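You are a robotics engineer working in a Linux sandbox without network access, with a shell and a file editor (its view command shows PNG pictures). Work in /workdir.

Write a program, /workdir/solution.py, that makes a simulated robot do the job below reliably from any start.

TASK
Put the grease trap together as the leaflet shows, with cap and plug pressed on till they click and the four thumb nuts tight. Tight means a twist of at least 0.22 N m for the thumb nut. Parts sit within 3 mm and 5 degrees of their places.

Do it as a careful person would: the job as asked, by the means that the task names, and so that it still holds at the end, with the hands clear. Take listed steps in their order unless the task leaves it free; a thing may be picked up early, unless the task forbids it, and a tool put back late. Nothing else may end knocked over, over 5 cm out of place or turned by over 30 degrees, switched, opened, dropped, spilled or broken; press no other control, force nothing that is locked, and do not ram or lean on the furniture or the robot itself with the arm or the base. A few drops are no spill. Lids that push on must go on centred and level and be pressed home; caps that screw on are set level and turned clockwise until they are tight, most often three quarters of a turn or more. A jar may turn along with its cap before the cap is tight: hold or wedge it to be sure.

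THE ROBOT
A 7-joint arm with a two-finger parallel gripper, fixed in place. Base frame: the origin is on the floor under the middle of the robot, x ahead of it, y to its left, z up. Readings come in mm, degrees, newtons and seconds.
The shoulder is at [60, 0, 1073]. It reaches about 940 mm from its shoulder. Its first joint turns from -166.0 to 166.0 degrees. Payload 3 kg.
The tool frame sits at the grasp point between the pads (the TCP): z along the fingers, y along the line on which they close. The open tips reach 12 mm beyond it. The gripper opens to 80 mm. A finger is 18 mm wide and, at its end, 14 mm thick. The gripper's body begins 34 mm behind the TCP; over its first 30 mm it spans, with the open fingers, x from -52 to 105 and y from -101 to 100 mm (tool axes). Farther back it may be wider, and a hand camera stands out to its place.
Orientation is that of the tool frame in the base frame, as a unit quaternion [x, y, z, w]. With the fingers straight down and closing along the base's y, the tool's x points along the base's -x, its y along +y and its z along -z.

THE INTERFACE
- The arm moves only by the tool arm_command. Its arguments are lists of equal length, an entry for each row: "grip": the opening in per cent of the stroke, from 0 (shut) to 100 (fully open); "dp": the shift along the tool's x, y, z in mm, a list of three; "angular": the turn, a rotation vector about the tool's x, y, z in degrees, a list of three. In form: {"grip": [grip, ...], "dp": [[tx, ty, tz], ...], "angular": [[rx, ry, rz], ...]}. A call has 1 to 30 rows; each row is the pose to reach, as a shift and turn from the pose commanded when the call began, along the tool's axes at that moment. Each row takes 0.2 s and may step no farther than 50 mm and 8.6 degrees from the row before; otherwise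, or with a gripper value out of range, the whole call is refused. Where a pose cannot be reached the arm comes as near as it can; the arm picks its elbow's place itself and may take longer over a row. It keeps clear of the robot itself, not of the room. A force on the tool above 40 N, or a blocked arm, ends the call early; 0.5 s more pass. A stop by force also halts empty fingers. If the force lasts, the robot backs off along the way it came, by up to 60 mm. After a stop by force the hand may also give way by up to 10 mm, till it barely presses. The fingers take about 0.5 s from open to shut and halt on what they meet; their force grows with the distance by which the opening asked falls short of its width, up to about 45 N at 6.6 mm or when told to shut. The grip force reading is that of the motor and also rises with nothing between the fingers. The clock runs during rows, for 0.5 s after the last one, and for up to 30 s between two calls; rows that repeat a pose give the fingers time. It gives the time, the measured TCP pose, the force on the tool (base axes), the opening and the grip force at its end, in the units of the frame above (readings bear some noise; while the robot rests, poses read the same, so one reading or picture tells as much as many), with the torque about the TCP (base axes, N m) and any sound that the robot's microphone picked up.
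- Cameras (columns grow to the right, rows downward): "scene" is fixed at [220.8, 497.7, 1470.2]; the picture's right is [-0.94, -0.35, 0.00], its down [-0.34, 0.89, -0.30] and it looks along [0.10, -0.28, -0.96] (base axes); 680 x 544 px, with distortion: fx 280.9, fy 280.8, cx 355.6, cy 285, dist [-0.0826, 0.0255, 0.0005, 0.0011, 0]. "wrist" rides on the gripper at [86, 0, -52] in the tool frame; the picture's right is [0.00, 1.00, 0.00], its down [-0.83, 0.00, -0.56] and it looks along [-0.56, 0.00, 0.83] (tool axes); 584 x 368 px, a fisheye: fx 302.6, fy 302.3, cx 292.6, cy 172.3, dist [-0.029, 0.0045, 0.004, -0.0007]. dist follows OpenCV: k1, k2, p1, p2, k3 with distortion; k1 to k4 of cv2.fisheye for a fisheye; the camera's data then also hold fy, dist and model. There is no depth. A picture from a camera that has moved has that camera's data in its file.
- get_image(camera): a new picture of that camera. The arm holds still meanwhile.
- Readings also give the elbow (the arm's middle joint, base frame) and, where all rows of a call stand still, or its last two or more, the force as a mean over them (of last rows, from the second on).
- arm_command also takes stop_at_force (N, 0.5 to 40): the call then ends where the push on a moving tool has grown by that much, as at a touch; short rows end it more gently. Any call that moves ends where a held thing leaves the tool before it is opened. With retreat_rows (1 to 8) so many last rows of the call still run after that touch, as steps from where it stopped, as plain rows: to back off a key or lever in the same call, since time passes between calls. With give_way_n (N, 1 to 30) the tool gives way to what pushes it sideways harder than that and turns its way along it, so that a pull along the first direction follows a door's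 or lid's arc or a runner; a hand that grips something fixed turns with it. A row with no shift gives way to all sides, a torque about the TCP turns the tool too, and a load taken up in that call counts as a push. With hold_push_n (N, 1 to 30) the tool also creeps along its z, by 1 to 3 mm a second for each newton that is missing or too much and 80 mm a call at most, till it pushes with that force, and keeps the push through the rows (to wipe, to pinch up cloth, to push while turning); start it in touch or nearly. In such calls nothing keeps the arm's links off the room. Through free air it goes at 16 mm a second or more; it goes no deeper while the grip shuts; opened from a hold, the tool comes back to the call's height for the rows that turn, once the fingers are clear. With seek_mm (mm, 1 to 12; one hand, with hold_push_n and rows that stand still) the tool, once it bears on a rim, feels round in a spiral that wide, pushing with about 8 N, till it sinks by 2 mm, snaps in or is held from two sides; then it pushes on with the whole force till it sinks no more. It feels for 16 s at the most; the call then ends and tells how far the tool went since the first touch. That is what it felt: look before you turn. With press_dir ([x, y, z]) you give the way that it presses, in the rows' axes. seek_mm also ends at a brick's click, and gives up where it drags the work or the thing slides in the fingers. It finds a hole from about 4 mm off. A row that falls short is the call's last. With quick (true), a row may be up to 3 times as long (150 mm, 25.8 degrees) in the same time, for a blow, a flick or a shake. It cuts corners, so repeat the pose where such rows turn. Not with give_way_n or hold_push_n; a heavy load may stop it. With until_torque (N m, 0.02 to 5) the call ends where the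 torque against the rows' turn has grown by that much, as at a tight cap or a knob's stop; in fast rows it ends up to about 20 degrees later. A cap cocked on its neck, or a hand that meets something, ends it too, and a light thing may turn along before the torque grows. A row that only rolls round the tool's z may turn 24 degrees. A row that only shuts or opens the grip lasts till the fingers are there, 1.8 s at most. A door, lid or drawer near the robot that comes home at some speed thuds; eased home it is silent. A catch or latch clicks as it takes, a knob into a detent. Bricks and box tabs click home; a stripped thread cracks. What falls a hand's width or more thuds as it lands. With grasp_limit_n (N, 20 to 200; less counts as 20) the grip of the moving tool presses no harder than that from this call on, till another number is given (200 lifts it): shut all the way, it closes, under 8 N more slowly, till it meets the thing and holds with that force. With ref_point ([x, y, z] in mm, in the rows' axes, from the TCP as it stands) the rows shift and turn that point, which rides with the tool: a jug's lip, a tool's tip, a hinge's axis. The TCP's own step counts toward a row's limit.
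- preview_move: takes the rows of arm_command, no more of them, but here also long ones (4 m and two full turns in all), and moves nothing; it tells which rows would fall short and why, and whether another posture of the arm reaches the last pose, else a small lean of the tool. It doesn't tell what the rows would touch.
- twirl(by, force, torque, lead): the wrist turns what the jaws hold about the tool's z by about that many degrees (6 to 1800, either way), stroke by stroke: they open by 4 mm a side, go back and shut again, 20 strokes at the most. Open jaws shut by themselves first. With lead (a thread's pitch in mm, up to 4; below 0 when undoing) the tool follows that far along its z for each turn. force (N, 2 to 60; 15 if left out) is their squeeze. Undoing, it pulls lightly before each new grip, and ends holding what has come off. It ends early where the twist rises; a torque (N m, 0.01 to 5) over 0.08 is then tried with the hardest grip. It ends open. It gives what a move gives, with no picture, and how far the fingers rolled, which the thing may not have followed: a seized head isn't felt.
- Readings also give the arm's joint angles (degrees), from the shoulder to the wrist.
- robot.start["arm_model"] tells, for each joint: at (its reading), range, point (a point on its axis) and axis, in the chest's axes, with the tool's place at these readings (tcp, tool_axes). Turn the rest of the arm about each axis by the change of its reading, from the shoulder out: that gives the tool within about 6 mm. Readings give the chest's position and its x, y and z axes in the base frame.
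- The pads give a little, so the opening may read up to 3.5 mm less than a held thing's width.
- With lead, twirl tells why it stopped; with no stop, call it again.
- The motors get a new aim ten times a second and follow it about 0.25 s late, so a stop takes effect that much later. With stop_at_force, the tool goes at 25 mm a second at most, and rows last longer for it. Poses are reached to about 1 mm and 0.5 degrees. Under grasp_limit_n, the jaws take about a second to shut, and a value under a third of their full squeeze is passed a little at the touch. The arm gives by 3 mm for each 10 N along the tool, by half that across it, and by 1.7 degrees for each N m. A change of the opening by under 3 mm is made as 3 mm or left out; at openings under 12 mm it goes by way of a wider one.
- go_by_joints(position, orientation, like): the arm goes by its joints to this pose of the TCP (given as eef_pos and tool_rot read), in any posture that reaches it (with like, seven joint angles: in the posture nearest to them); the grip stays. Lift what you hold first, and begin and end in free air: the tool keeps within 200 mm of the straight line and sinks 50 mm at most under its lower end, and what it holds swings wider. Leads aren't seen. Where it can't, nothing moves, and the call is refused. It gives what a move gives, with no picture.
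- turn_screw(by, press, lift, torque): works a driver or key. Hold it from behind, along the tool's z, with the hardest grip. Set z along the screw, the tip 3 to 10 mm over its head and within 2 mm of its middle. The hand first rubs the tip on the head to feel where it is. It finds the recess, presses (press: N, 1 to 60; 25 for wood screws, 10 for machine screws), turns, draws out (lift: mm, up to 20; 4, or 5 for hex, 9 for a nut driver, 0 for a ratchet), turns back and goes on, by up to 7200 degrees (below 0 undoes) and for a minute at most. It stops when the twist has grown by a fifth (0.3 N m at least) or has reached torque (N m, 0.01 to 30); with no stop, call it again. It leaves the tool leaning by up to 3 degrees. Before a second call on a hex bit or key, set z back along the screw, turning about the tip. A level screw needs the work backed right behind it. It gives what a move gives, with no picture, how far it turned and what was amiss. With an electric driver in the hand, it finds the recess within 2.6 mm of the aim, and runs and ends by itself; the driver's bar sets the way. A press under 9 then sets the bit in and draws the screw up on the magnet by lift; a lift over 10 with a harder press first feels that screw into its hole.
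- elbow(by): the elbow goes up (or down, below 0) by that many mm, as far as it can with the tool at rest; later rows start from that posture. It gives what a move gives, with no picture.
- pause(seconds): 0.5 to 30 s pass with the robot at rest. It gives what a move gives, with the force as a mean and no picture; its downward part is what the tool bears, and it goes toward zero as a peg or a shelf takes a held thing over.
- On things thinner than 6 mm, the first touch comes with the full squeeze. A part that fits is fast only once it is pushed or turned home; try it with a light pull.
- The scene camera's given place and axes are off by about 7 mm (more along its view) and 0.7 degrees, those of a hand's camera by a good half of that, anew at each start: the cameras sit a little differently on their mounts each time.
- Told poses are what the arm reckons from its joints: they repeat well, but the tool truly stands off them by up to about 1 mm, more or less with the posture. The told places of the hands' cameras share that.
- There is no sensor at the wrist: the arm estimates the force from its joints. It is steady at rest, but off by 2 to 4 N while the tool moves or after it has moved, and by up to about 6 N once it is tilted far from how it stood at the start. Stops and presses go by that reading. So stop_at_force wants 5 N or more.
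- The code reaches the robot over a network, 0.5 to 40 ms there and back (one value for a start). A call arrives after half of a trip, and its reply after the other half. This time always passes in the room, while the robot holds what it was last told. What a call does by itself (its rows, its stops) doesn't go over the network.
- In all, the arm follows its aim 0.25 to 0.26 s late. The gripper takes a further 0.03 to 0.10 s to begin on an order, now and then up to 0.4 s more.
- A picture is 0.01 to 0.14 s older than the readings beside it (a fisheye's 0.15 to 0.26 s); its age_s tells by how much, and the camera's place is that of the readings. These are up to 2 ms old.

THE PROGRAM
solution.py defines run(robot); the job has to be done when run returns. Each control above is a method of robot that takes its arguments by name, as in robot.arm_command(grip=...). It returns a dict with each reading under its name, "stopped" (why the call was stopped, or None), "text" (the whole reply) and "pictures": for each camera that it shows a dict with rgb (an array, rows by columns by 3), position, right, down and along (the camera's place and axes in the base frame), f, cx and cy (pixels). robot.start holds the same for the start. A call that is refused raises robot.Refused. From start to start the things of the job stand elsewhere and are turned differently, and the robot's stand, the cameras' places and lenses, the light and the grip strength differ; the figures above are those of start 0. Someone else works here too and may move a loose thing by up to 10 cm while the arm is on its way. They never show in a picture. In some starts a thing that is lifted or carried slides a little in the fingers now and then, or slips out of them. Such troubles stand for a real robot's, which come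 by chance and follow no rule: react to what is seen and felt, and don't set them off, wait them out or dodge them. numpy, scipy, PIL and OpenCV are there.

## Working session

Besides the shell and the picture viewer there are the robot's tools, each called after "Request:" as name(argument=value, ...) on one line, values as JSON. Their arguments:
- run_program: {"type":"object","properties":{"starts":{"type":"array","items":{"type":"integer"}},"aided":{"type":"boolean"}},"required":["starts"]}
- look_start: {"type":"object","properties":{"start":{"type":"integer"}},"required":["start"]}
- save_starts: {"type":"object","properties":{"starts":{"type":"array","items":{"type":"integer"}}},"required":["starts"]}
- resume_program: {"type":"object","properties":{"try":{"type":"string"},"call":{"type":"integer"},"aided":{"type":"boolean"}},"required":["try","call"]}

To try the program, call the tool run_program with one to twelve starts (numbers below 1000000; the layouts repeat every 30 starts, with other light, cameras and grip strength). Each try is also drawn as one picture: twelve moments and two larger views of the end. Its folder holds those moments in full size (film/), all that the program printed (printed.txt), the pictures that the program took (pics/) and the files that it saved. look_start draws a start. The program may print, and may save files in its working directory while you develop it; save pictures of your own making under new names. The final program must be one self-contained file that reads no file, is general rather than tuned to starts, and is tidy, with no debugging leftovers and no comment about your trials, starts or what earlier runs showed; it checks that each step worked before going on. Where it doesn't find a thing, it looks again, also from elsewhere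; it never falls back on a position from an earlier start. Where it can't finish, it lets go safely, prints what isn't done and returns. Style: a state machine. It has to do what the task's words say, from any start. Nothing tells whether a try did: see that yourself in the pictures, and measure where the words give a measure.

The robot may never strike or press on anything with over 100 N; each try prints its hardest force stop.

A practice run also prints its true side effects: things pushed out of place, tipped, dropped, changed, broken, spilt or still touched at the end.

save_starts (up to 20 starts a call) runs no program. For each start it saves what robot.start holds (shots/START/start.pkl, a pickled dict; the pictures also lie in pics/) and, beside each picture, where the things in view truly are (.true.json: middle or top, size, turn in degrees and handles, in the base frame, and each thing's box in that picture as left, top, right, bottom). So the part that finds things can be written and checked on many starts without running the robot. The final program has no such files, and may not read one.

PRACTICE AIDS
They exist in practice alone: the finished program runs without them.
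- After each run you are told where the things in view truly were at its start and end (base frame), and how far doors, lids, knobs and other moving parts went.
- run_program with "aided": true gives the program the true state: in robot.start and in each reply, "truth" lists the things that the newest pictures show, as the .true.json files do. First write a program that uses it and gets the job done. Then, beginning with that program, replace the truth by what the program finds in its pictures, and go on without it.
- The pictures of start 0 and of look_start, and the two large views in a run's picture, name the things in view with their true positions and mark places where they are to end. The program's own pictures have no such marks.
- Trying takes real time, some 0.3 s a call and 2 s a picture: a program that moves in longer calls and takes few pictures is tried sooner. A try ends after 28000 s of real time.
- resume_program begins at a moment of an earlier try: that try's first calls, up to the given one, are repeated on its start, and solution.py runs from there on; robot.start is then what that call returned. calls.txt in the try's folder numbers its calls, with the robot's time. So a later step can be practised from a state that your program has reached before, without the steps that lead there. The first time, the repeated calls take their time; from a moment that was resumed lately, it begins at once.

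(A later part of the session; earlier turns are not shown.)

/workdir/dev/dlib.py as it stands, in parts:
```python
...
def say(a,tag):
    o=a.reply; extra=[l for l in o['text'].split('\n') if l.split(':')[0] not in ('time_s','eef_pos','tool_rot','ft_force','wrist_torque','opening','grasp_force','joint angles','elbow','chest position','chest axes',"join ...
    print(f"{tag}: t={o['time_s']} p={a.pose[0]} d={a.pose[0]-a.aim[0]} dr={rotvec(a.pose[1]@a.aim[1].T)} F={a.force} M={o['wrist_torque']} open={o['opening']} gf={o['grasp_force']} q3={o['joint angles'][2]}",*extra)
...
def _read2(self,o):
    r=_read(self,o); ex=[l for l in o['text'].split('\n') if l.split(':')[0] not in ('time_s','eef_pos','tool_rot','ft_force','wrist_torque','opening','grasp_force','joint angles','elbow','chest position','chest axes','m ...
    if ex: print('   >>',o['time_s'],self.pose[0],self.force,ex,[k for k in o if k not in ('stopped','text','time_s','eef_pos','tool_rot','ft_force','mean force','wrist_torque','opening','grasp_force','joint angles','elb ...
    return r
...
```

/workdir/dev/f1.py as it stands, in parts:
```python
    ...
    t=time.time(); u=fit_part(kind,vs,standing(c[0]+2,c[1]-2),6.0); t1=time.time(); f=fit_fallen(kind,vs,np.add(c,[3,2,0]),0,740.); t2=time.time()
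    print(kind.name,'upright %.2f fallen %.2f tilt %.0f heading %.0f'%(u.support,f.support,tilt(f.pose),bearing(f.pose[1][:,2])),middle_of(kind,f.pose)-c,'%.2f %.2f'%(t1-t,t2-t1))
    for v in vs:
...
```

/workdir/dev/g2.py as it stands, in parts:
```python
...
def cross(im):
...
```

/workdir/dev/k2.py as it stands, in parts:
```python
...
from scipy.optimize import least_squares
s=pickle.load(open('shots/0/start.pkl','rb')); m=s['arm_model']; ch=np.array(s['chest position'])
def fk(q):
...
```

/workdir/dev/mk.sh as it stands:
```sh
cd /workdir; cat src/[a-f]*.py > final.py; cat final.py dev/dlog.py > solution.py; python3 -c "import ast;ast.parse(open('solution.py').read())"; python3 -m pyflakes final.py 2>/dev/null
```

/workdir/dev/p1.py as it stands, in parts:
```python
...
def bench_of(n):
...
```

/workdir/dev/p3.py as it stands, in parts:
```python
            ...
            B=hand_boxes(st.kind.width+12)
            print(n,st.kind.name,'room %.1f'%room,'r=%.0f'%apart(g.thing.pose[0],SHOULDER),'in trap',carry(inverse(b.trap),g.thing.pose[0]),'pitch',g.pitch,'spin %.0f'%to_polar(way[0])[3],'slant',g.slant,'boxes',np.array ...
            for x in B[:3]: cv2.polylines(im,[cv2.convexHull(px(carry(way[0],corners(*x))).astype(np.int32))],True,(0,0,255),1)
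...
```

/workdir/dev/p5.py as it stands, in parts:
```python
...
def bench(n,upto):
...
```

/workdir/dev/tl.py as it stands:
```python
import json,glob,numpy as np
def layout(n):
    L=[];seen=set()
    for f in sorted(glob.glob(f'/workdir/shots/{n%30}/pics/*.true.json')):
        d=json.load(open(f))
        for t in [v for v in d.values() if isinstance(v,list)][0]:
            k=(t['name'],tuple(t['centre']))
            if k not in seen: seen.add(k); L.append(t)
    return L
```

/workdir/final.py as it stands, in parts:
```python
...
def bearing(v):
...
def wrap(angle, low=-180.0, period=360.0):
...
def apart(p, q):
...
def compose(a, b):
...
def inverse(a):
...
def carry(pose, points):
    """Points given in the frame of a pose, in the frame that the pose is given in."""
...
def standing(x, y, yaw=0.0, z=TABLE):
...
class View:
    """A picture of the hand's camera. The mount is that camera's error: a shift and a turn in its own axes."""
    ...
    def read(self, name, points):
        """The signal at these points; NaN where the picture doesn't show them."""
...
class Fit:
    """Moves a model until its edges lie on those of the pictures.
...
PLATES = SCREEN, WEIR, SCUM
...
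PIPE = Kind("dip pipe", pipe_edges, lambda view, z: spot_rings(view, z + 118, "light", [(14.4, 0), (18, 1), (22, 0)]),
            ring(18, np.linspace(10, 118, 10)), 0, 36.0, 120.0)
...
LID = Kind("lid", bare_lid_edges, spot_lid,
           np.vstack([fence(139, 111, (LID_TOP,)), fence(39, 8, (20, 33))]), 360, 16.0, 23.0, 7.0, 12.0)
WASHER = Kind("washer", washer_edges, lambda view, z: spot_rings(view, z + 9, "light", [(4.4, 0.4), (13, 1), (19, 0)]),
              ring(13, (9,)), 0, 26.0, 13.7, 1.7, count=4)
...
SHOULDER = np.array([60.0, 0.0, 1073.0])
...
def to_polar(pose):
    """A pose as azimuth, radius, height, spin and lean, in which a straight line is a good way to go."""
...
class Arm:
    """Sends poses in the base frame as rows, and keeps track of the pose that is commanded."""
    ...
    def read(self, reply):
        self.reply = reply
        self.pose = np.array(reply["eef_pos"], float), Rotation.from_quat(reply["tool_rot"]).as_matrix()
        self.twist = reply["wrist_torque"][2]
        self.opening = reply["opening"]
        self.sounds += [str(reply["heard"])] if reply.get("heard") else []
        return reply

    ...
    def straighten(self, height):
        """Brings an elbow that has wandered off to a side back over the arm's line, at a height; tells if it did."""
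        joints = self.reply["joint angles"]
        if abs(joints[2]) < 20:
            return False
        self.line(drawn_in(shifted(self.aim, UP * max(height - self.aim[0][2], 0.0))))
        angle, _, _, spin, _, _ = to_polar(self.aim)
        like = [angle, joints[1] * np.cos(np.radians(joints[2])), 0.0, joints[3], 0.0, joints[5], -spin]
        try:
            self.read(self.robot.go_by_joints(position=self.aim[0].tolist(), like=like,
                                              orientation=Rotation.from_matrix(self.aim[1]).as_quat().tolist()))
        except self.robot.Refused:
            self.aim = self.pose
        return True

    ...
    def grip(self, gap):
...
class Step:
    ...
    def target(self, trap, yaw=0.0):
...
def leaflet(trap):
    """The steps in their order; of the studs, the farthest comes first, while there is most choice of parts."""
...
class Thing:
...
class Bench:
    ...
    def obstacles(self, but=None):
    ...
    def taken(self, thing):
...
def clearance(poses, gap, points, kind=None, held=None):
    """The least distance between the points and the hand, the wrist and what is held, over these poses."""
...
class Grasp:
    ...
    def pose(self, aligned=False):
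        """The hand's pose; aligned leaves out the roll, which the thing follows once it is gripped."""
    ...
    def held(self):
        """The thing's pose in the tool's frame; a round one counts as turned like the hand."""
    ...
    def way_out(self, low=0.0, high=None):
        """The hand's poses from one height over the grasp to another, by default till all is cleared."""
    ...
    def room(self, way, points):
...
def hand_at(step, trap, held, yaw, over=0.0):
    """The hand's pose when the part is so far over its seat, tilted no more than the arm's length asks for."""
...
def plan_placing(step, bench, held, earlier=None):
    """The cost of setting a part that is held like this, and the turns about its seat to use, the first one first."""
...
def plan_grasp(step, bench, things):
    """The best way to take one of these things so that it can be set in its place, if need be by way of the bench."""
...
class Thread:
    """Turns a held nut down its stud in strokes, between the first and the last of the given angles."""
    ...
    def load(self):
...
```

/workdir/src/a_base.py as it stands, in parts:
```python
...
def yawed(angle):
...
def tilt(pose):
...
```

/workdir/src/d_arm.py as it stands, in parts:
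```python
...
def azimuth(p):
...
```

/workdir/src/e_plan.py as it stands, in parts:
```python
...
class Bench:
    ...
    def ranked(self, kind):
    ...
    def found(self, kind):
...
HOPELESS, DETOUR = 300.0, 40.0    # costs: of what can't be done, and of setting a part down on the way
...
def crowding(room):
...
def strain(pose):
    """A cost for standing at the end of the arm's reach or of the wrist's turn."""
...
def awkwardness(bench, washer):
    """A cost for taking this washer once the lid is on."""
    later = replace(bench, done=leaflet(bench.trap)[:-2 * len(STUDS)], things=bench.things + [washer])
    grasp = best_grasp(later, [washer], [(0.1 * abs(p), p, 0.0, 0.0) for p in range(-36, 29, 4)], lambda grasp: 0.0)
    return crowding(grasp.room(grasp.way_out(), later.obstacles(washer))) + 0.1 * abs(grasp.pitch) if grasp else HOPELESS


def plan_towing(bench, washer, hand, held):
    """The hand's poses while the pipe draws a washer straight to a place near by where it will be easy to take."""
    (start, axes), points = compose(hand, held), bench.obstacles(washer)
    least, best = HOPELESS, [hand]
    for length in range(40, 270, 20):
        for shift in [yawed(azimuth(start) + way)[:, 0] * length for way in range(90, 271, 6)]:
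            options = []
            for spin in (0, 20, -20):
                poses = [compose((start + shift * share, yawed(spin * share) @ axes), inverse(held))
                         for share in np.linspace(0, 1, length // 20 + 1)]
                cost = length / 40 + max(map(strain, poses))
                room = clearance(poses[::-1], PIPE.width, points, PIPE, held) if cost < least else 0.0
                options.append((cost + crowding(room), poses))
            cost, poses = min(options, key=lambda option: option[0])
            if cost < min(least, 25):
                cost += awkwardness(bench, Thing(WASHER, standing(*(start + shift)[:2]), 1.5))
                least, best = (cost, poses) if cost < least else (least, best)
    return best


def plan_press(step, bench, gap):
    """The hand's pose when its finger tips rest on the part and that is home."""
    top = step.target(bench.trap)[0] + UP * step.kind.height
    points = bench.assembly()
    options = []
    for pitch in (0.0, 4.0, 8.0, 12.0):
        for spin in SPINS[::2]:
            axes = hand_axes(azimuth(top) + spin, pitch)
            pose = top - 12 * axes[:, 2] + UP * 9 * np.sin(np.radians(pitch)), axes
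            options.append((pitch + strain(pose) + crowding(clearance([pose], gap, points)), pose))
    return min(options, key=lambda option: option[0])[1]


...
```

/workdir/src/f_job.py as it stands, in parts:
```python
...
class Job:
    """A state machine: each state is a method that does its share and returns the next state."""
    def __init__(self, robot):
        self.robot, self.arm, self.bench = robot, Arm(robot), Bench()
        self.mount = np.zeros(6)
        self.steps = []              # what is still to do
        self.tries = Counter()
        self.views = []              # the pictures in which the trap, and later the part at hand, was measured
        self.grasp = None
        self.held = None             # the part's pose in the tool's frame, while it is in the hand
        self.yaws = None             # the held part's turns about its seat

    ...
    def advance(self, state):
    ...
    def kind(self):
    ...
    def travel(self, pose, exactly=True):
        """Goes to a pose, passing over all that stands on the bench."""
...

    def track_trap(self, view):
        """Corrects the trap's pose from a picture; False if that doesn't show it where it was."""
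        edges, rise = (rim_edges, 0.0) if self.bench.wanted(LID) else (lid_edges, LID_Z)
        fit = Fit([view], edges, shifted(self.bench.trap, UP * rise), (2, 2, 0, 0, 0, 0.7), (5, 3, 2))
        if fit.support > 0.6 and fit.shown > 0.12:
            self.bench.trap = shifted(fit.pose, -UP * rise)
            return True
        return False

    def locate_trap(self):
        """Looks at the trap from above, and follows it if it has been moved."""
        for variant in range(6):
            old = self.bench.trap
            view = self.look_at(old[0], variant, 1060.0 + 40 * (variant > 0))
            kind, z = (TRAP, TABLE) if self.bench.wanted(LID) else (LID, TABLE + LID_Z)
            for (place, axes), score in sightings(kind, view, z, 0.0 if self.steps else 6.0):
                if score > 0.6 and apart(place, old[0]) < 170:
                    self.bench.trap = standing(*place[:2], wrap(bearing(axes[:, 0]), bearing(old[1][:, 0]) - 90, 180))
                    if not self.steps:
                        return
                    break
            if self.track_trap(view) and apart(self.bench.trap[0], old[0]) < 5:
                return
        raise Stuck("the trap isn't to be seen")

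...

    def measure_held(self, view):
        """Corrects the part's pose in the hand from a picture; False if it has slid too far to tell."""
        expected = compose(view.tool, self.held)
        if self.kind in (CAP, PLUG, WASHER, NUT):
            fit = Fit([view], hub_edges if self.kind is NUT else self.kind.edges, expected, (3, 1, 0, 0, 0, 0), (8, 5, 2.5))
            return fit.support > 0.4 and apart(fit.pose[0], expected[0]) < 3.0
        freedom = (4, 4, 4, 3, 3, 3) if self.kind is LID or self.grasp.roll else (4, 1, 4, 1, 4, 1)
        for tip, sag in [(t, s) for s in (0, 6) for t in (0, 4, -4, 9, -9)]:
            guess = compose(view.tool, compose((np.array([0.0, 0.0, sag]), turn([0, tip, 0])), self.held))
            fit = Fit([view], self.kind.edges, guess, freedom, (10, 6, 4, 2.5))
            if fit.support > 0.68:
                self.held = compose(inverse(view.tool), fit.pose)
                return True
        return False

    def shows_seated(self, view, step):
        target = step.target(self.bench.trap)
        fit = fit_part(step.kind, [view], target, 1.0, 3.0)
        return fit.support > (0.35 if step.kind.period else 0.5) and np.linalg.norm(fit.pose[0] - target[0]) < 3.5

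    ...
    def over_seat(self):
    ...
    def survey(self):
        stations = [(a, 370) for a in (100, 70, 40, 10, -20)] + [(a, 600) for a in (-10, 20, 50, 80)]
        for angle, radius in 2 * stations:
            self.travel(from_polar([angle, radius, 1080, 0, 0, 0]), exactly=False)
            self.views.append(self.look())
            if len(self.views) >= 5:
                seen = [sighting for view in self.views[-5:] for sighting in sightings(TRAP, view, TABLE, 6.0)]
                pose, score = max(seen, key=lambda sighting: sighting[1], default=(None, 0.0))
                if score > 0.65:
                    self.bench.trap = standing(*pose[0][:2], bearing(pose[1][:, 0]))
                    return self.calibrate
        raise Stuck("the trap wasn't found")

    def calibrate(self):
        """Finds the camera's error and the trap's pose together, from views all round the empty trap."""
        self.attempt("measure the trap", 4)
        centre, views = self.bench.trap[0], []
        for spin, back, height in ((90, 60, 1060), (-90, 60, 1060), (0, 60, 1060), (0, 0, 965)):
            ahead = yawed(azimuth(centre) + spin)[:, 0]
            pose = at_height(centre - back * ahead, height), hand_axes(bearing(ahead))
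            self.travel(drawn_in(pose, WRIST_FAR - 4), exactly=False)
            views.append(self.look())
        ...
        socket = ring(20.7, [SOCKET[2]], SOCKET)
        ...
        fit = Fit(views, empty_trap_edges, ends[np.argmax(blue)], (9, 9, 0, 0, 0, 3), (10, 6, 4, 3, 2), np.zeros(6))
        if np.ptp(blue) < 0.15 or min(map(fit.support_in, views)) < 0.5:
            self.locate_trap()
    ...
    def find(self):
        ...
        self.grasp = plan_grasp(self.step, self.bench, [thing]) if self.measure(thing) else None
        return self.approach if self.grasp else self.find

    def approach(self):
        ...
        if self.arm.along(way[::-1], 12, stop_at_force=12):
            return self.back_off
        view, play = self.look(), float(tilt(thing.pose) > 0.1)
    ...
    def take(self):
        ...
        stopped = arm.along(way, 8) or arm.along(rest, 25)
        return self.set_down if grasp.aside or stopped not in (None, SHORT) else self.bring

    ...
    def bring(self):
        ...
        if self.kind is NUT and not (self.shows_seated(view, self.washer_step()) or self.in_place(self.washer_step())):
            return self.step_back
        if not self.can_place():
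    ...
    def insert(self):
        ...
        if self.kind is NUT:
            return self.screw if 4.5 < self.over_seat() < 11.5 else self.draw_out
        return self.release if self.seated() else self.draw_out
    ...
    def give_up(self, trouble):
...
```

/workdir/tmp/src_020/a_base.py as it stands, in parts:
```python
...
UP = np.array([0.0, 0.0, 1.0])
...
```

View /workdir/tmp/a.png

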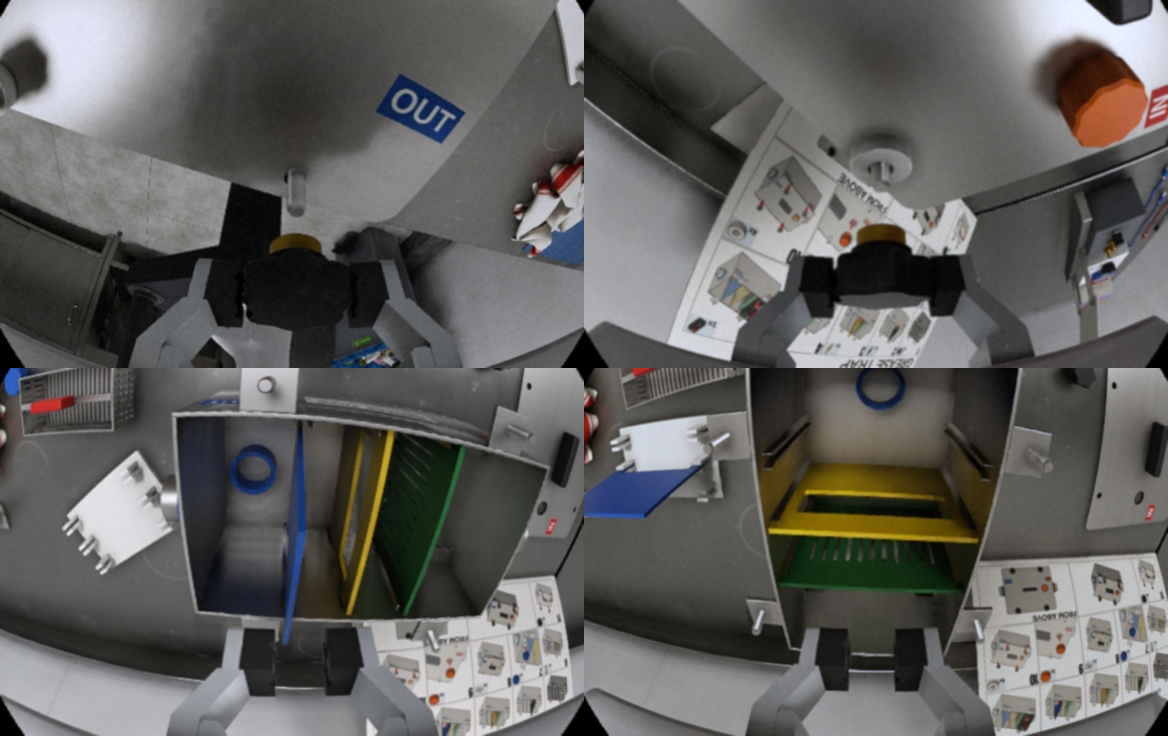

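```bash
cd /workdir && python3 - <<'E'
def sub(path,old,new,count=1):
    s=open(path).read(); assert s.count(old)>=1,(path,old[:60]); open(path,'w').write(s.replace(old,new,count))
sub('src/f_job.py','(0.35 if step.kind.period else 0.5)','(0.3 if step.kind in PLATES else 0.48)')
sub('src/f_job.py','fit.support > 0.4 and apart(fit.pose[0], expected[0]) < 3.0','fit.support > 0.35 and apart(fit.pose[0], expected[0]) < 3.0')
E
cat > dev/dlog.py <<'E'

# ---- development logging
import pickle,time,sys as _sys,traceback,builtins
np.set_printoptions(precision=1,suppress=True,linewidth=200)
_LOG=open('log.txt','w')
def print(*a): builtins.print(*a,file=_LOG,flush=True)
_KN=('time_s','eef_pos','tool_rot','ft_force','wrist_torque','opening','grasp_force','joint angles','elbow','chest position','chest axes','mean force','stops so far',"joints allow a turn about the tool's z of")
_G=dict(n=0,calls=0,state='',job=None)
_DROPS={}
_read=Arm.read
def _read2(self,o):
    r=_read(self,o); _G['calls']+=1
    ex=[l[:150] for l in o['text'].split('\n') if l.split(':')[0] not in _KN and 'as much as was asked' not in l and not l.startswith('truth')]
    if ex: print('      >>',o['time_s'],self.pose[0],np.array(o['ft_force']),'open',o['opening'],ex)
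    return r
Arm.read=_read2
def _look(self):
    o=self.robot.get_image(camera='wrist'); pic=o['pictures']['wrist']; a=self.arm; _G['n']+=1; _G['calls']+=1
    name=f"v{_G['n']:03d}_{_G['state']}"; P=dict(pic); P['rgb']=cv2.imencode('.png',pic['rgb'])[1]
    pickle.dump(dict(pic=P,p=a.pose[0],quat=a.reply['tool_rot'],opening=a.opening,truth=o.get('truth'),mount=self.mount,trap=self.bench.trap,held=self.held,kind=self.kind.name if self.steps else None,seat=self.step.seat if self.steps else None,
        things=[(t.kind.name,t.pose,t.belief) for t in self.bench.things],vacant=[(t.kind.name,t.pose,t.belief) for t in self.bench.vacant],done=len(self.bench.done),astray=[k.name for k in self.bench.astray]),open(name+'.pkl','wb'))
    print('    look',name,a.pose[0],'spin %.0f'%to_polar(a.pose)[3],'err',a.pose[0]-a.aim[0],'q3',a.reply['joint angles'][2])
    if o.get('truth') and self.held:
        T=[t for t in o['truth'] if self.kind.name.split()[-1] in t['name'] and np.linalg.norm(np.array(t['centre'])-a.pose[0])<100]
        for t in T: print('      truth held',carry(inverse(compose(a.pose,self.held)),t['centre']),t['tilt'],t['name'])
    if o.get('truth') and self.steps and (self.kind in self.bench.astray or _G['state']=='gather') and not _G['state'] in ('search','bring'):
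        for t in o['truth']:
            if ('washer' if _G['state']=='gather' else self.kind.name.split()[-1]) in t['name']: print('      truth',t['name'],t['centre'],'tilt',t['tilt'],'local',carry(inverse(self.bench.trap),t['centre']))
    return View(pic,a.pose[0],a.opening,self.mount)
Job.look=_look
_fit=Fit.__init__
def _fit2(self,*a,**k):
    _fit(self,*a,**k); f=_sys._getframe(1); who=f.f_code.co_name
    if who in ('track_trap','measure_held','calibrate'): print('      fit',who,self.change[:6],'sup %.2f shown %.2f'%(self.support,self.shown),*([self.change[6:].round(2).tolist()] if self.mount is not None else []))
    elif who=='support_in': print('      view sup %.2f'%self.support)
Fit.__init__=_fit2
def _wrapfit(fn):
    def g(*a,**k):
        r=fn(*a,**k); who=_sys._getframe(1).f_code.co_name
        if who not in ('sightings','<genexpr>'): print('     ',fn.__name__,who,r.pose[0],'tilt %.0f'%tilt(r.pose),r.change[:6],'sup %.2f shown %.2f'%(r.support,r.shown))
        return r
    return g
fit_part=_wrapfit(fit_part); fit_fallen=_wrapfit(fit_fallen)
_note=Bench.note
def _note2(self,view):
    old={id(t):t.belief for t in self.things}; _note(self,view)
    print('      noted',*[f'{t.kind.name.split()[0][:4]}({t.pose[0][0]:.0f},{t.pose[0][1]:.0f}{"F"*t.fallen}{"L"*int(t.level>850)}){t.belief:.2f}' for t in self.things if t.belief!=old.get(id(t)) and max(t.belief,old.get(id(t),0))>.15])
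Bench.note=_note2
_swing=Thread.swing
def _swing2(self,angle,step,**o):
    r=_swing(self,angle,step,**o); a=self.arm
    print(f'      load {self.load():.2f} turned {self.turned:.0f} step {step:.0f} t {a.reply["time_s"]} F',np.array(a.reply['ft_force']),'open',a.opening,'d',compose(a.pose,self.held)[0]-self.foot,'da %.1f'%wrap(bearing(compose(a.pose,self.held)[1][:,0])-self.angle)); return r
Thread.swing=_swing2
_SUM=[]
def _drop(self,n):
    how=_DROPS.get(self.kind.name if self.steps else '')
    if how and self.held and n==('insert' if how=='hover' else 'bring'):
        del _DROPS[self.kind.name]; a=self.arm; _SUM.append('FORCED:'+self.kind.name)
        if how=='lid': self.travel((carry(self.bench.trap,(40,-40,225)),a.aim[1]),exactly=False)
        a.grip(self.kind.width+12); a.least_opening=0; a.grip(0.0); return True
def _run(self):
    state=self.survey; t0=time.time()
    while state:
        try:
            if _drop(self,state.__name__): state=self.lost
            _G['state']=n=state.__name__; a=self.arm
            extra=''
            if n=='approach': g=self.grasp; extra=f"at {g.thing.pose[0]} tilt {tilt(g.thing.pose):.0f} pitch {g.pitch} roll {g.roll} off {g.offset:.0f} slant {g.slant} swerve {g.swerve} aside {g.aside} spin {to_polar(g.pose())[3]:.0f} room {g.room(g.way_out(),self.bench.obstacles(g.thing)):.0f}"
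            if n in ('bring','set_down'): extra=f"held {self.held[0]} open {a.opening} F {np.array(a.reply['ft_force'])}"
            if n in ('release','screw','draw_out'): extra=f"over {self.over_seat():.1f} F {np.array(a.reply['ft_force'])} xy {carry(inverse(self.step.target(self.bench.trap)),compose(a.pose,self.held)[0])[:2]}"
            if n=='check': extra=f'sounds {a.sounds}'
            if n=='lost': extra=f'at {a.pose[0]} local {carry(inverse(self.bench.trap),a.pose[0])}'
            if n in ('set_down','lost','draw_out','back_off','search','retake','step_back','tow'): _SUM.append(n+':'+self.kind.name.split()[0])
            print(f"[{a.reply['time_s']:.0f}s c{_G['calls']} {time.time()-t0:.0f}r] {n} {self.kind.name if self.steps else ''} {extra}")
            state=self.advance(state)
        except Exception as trouble:
            if not isinstance(trouble,Stuck): print(traceback.format_exc())
            self.give_up(trouble); state=None; _SUM.append('STUCK:'+repr(trouble))
            if len(self.steps)>1 and self.kind is not LID and sum('STUCK' in x for x in _SUM)<3:
                if self.step.tows: self.steps.pop(0)
                else:
                    for _ in range(2 if self.kind is PIPE else 1): self.bench.done.append(self.steps.pop(0))
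                self.held=self.yaws=None; self.arm.least_opening=0; state=self.find
    builtins.print('SUMMARY',round(time.time()-t0),'r',self.arm.reply['time_s'],'s',' '.join(_SUM),'left',len(self.steps))
    print('SUMMARY',round(time.time()-t0),'r',self.arm.reply['time_s'],'s',' '.join(_SUM),'left',len(self.steps))
Job.run=_run
E
sh dev/mk.sh; python3 -m pyflakes final.py; cat > dev/p7.py <<'E'
exec(open('dev/p1.py').read().split("if __name__")[0])
for n in map(int,sys.argv[1:]):
    b=bench_of(n); steps=leaflet(b.trap)
    for st in steps[:4]: b.done.append(st); b.taken(b.ranked(st.kind)[0])
    for w in b.found(WASHER):
        if apart(w.middle,SHOULDER)<=760: continue
        aw=awkwardness(b,w); s=carry(inverse(b.trap),w.pose[0]); print(n,s,'awk %.1f'%aw)
        if aw<=8: continue
        step=Step(PIPE,(s[0],s[1],3.0),tows=w)
        g=plan_grasp(step,b,b.found(PIPE)); held=g.held(); c,yaws=plan_placing(step,b,held); b.taken(g.thing)
        t0=time.time(); route=plan_towing(b,w,hand_at(step,b.trap,held,yaws[0]),held); e=compose(route[-1],held)[0]
        print('  pitch',g.pitch,'spin',to_polar(route[0])[3].round(),to_polar(route[-1])[3].round(),'end',carry(inverse(b.trap),e),'room',clearance(route,36,b.obstacles(w),PIPE,held),'awk',awkwardness(b,Thing(WASHER,standing(*e[:2]),1.5)),'%.0fs'%(time.time()-t0))
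E
OMP_NUM_THREADS=1 python3 dev/p7.py $(seq 0 29)
```

```text
1 [ 32.53 195.16   0.  ] awk 300.0
  pitch -32 spin 165.0 165.0 end [ 32.53 195.16   3.  ] room 12.0 awk 300.0 4s
9 [190.8  229.54   0.  ] awk 0.0
22 [178.9 188.8   0. ] awk 120.0
  pitch 24 spin 10.0 -7.0 end [222.74 147.84   3.  ] room 12.0 awk 0.9655752703880396 12s
26 [141.34 227.81   0.  ] awk 10.2
  pitch 16 spin 0.0 3.0 end [179.  181.1   3. ] room 12.0 awk 1.2000000000000002 27s
python3.13: No module named pyflakes
```

```bash
cd /workdir && cat > dev/p8.py <<'E'
exec(open('dev/p1.py').read().split("if __name__")[0])
b=bench_of(1); steps=leaflet(b.trap)
for st in steps[:4]: b.done.append(st); b.taken(b.ranked(st.kind)[0])
w=max(b.found(WASHER),key=lambda t:apart(t.middle,SHOULDER)); s=carry(inverse(b.trap),w.pose[0])
step=Step(PIPE,(s[0],s[1],3.0),tows=w)
g=plan_grasp(step,b,b.found(PIPE)); held=g.held(); c,yaws=plan_placing(step,b,held); b.taken(g.thing)
start,axes=compose(hand_at(step,b.trap,held,yaws[0]),held); pts=b.obstacles(w)
for e in ((200,145),(210,150),(195,140)):
  shift=carry(b.trap,(*e,3))-start
  print(e,'awk',awkwardness(b,Thing(WASHER,standing(*(start+shift)[:2]),1.5)))
  for spin in (0,20,-20,-40):
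    poses=[compose((start+shift*h,yawed(spin*h)@axes),inverse(held)) for h in np.linspace(0,1,9)]
    print('  ',spin,[round(strain(p)) for p in poses],[round(clearance([p],36,pts,PIPE,held)) for p in poses],[round(to_polar(p)[3]) for p in poses])
E
python3 dev/p8.py
```

```text
(200, 145) awk 0.9648766997205298
   0 [2, 2, 2, 2, 2, 2, 2, 2, 2] [12, -2, -10, -13, -2, -1, -5, -8, 0] [165, 166, 168, 169, 170, 172, 173, 174, 176]
   20 [2, 2, 2, 2, 2, 2, 2, 3, 5] [12, -2, -10, -11, -3, -12, -17, -7, -10] [165, 169, 173, 176, 180, 184, 188, 192, 196]
   -20 [2, 2, 2, 2, 2, 1, 1, 1, 1] [12, -2, -8, -13, -11, 1, 0, 1, 12] [165, 164, 163, 161, 160, 159, 158, 157, 156]
   -40 [2, 2, 1, 1, 1, 1, 1, 1, 1] [12, 0, -7, -13, -15, -6, 0, 3, 10] [165, 161, 158, 154, 150, 147, 143, 139, 136]
(210, 150) awk 2.359995165457221
   0 [2, 2, 2, 2, 2, 2, 2, 2, 2] [12, -2, -10, -11, 2, 2, -2, -3, 10] [165, 166, 168, 169, 171, 172, 173, 175, 177]
   20 [2, 2, 2, 2, 2, 2, 2, 3, 5] [12, -1, -10, -8, 0, -11, -9, 0, -7] [165, 169, 173, 177, 181, 184, 188, 192, 197]
   -20 [2, 2, 2, 2, 2, 1, 1, 1, 1] [12, -2, -9, -11, -6, 5, 5, 10, 12] [165, 164, 163, 162, 161, 159, 158, 157, 157]
   -40 [2, 2, 1, 1, 1, 1, 1, 1, 1] [12, -1, -7, -11, -11, -2, 4, 10, 12] [165, 161, 158, 154, 151, 147, 143, 140, 137]
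(195, 140) awk 1.1758421978277434
   0 [2, 2, 2, 2, 2, 2, 2, 2, 2] [12, -3, -11, -14, -4, -3, -9, -12, -5] [165, 166, 167, 169, 170, 171, 173, 174, 175]
   20 [2, 2, 2, 2, 2, 2, 2, 3, 5] [12, -2, -11, -13, -4, -14, -21, -10, -10] [165, 169, 172, 176, 180, 184, 188, 192, 195]
   -20 [2, 2, 2, 2, 1, 1, 1, 1, 1] [12, -2, -9, -14, -13, -1, -4, -3, 11] [165, 164, 162, 161, 160, 159, 158, 157, 155]
   -40 [2, 2, 1, 1, 1, 1, 1, 1, 1] [12, 1, -8, -13, -17, -8, -3, -2, 4] [165, 161, 157, 154, 150, 146, 143, 139, 135]
```

```bash
cd /workdir && python3 - <<'E'
P='src/e_plan.py'
s=open(P).read()
s=s.replace("for p in range(-36, 29, 4)], lambda grasp: 0.0)","for p in (0, 8, 16)], lambda grasp: 0.0)")
a=s.index('def plan_towing('); b=s.index('def plan_press(')
s=s[:a]+'''def plan_towing(bench, washer, hand, held):
    """The hand's poses while the pipe draws a washer, in a line or a bow, to a place where it will be easy to take."""
    (start, axes), points = compose(hand, held), bench.obstacles(washer)
    least, best = HOPELESS, [hand]
    for length in range(40, 270, 20):
        for shift in [yawed(azimuth(start) + way)[:, 0] * length for way in range(90, 271, 6)]:
            options = []
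            for spin, bow in [(s, b) for s in (0, 20, -20) for b in (0, 0.2, -0.2)]:
                poses = [compose((start + shift * share + np.cross(UP, shift) * bow * np.sin(np.pi * share),
                                  yawed(spin * share) @ axes), inverse(held)) for share in np.linspace(0, 1, length // 15 + 1)]
                cost = length / 40 + 5 * abs(bow) + max(map(strain, poses))
                room = clearance(poses[::-1], PIPE.width, points, PIPE, held) if cost < least else 0.0
                options.append((cost + crowding(room), poses))
            cost, poses = min(options, key=lambda option: option[0])
            if cost < min(least, 25):
                cost += awkwardness(bench, Thing(WASHER, standing(*(start + shift)[:2]), 1.5))
                least, best = (cost, poses) if cost < least else (least, best)
    return best


'''+s[b:]
open(P,'w').write(s)
E
OMP_NUM_THREADS=1 python3 dev/p7.py 1 9 22 26
```

```text
1 [ 32.53 195.16   0.  ] awk 300.0
  pitch -32 spin 165.0 156.0 end [205.37 144.91   3.  ] room 5.736346804046818 awk 0.9554534629910651 11s
9 [190.8  229.54   0.  ] awk 0.0
22 [178.9 188.8   0. ] awk 300.0
  pitch 24 spin 10.0 -7.0 end [222.74 147.84   3.  ] room 12.0 awk 0.9655752703880396 9s
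26 [141.34 227.81   0.  ] awk 103.0
  pitch 16 spin 0.0 2.0 end [176.94 209.58   3.  ] room 12.0 awk 1.6 17s
```

```bash
cd /workdir && cat > dev/lint.py <<'E'
import ast,builtins,symtable,sys,re
src=open('final.py').read(); tree=ast.parse(src); top=symtable.symtable(src,'f','exec')
defined={s.get_name() for s in top.get_symbols() if s.is_assigned() or s.is_imported() or s.is_namespace()}
used=set()
def walk(t):
    for s in t.get_symbols():
        if s.is_referenced() and (s.is_global() or t is top): used.add(s.get_name())
        if t.get_type()=='function' and s.is_local() and not s.is_referenced() and s.get_name() not in('_','self') and not any(s.get_name() in [x.get_name() for x in c.get_symbols() if x.is_free()] for c in t.get_children()): print('unused local',t.get_name(),s.get_name())
    for c in t.get_children(): walk(c)
walk(top)
print('undefined',used-defined-set(dir(builtins))); print('unused',defined-used-{'run'})
attrs={n.attr for n in ast.walk(tree) if isinstance(n,ast.Attribute)}
for c in [n for n in tree.body if isinstance(n,ast.ClassDef)]:
    own={m.name for m in c.body if isinstance(m,ast.FunctionDef)}|{m.target.id for m in c.body if isinstance(m,ast.AnnAssign)}
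    print(*[f'unused {c.name}.{m}\n' for m in own-attrs if not m.startswith('__')],end='')
    own|={n.attr for n in ast.walk(c) if isinstance(n,ast.Attribute) and isinstance(n.ctx,ast.Store)}
    print(*[f'missing {c.name}.{n.attr}\n' for n in ast.walk(c) if isinstance(n,ast.Attribute) and isinstance(n.value,ast.Name) and n.value.id=='self' and n.attr not in own],end='')
print('lines',src.count('\n'),'long',sum(len(l)>130 for l in src.split('\n')))
E
sh dev/mk.sh; python3 dev/lint.py
```

```text
unused local block_edges eye
unused local outline flanks
unused local turned_edges probes
unused local genexpr .0
unused local match reach
unused local genexpr .0
unused local genexpr .0
unused local misses pose
unused local rim_edges eye
unused local lid_edges eye
unused local spot_rings points
unused local patches z
unused local spot_lid blue
unused local genexpr .0
unused local genexpr .0
unused local ring heights
unused local ring centre
unused local fence flat
unused local genexpr .0
unused local genexpr .0
unused local genexpr .0
unused local genexpr .0
unused local in_steps way
unused local genexpr .0
unused local send origin
unused local send axes
unused local genexpr .0
unused local genexpr .0
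unused local genexpr .0
unused local genexpr .0
unused local genexpr .0
unused local way_out place
unused local way_out drift
unused local genexpr .0
unused local best_grasp bench
unused local genexpr .0
unused local genexpr .0
unused local genexpr .0
unused local plan_grasp offsets
unused local plan_set_down points
unused local lambda grasp
unused local plan_towing axes
unused local plan_towing spin
unused local calibrate rough
unused local calibrate socket
unused local calibrate end
unused local genexpr .0
unused local genexpr .0
unused local stand_on_bench lowest
unused local retake target
unused local genexpr .0
undefined set()
unused set()
lines 1851 long 4
```

```bash
cd /workdir && sed -i "/unused local/d" dev/lint.py
```

```text
(no output)
```

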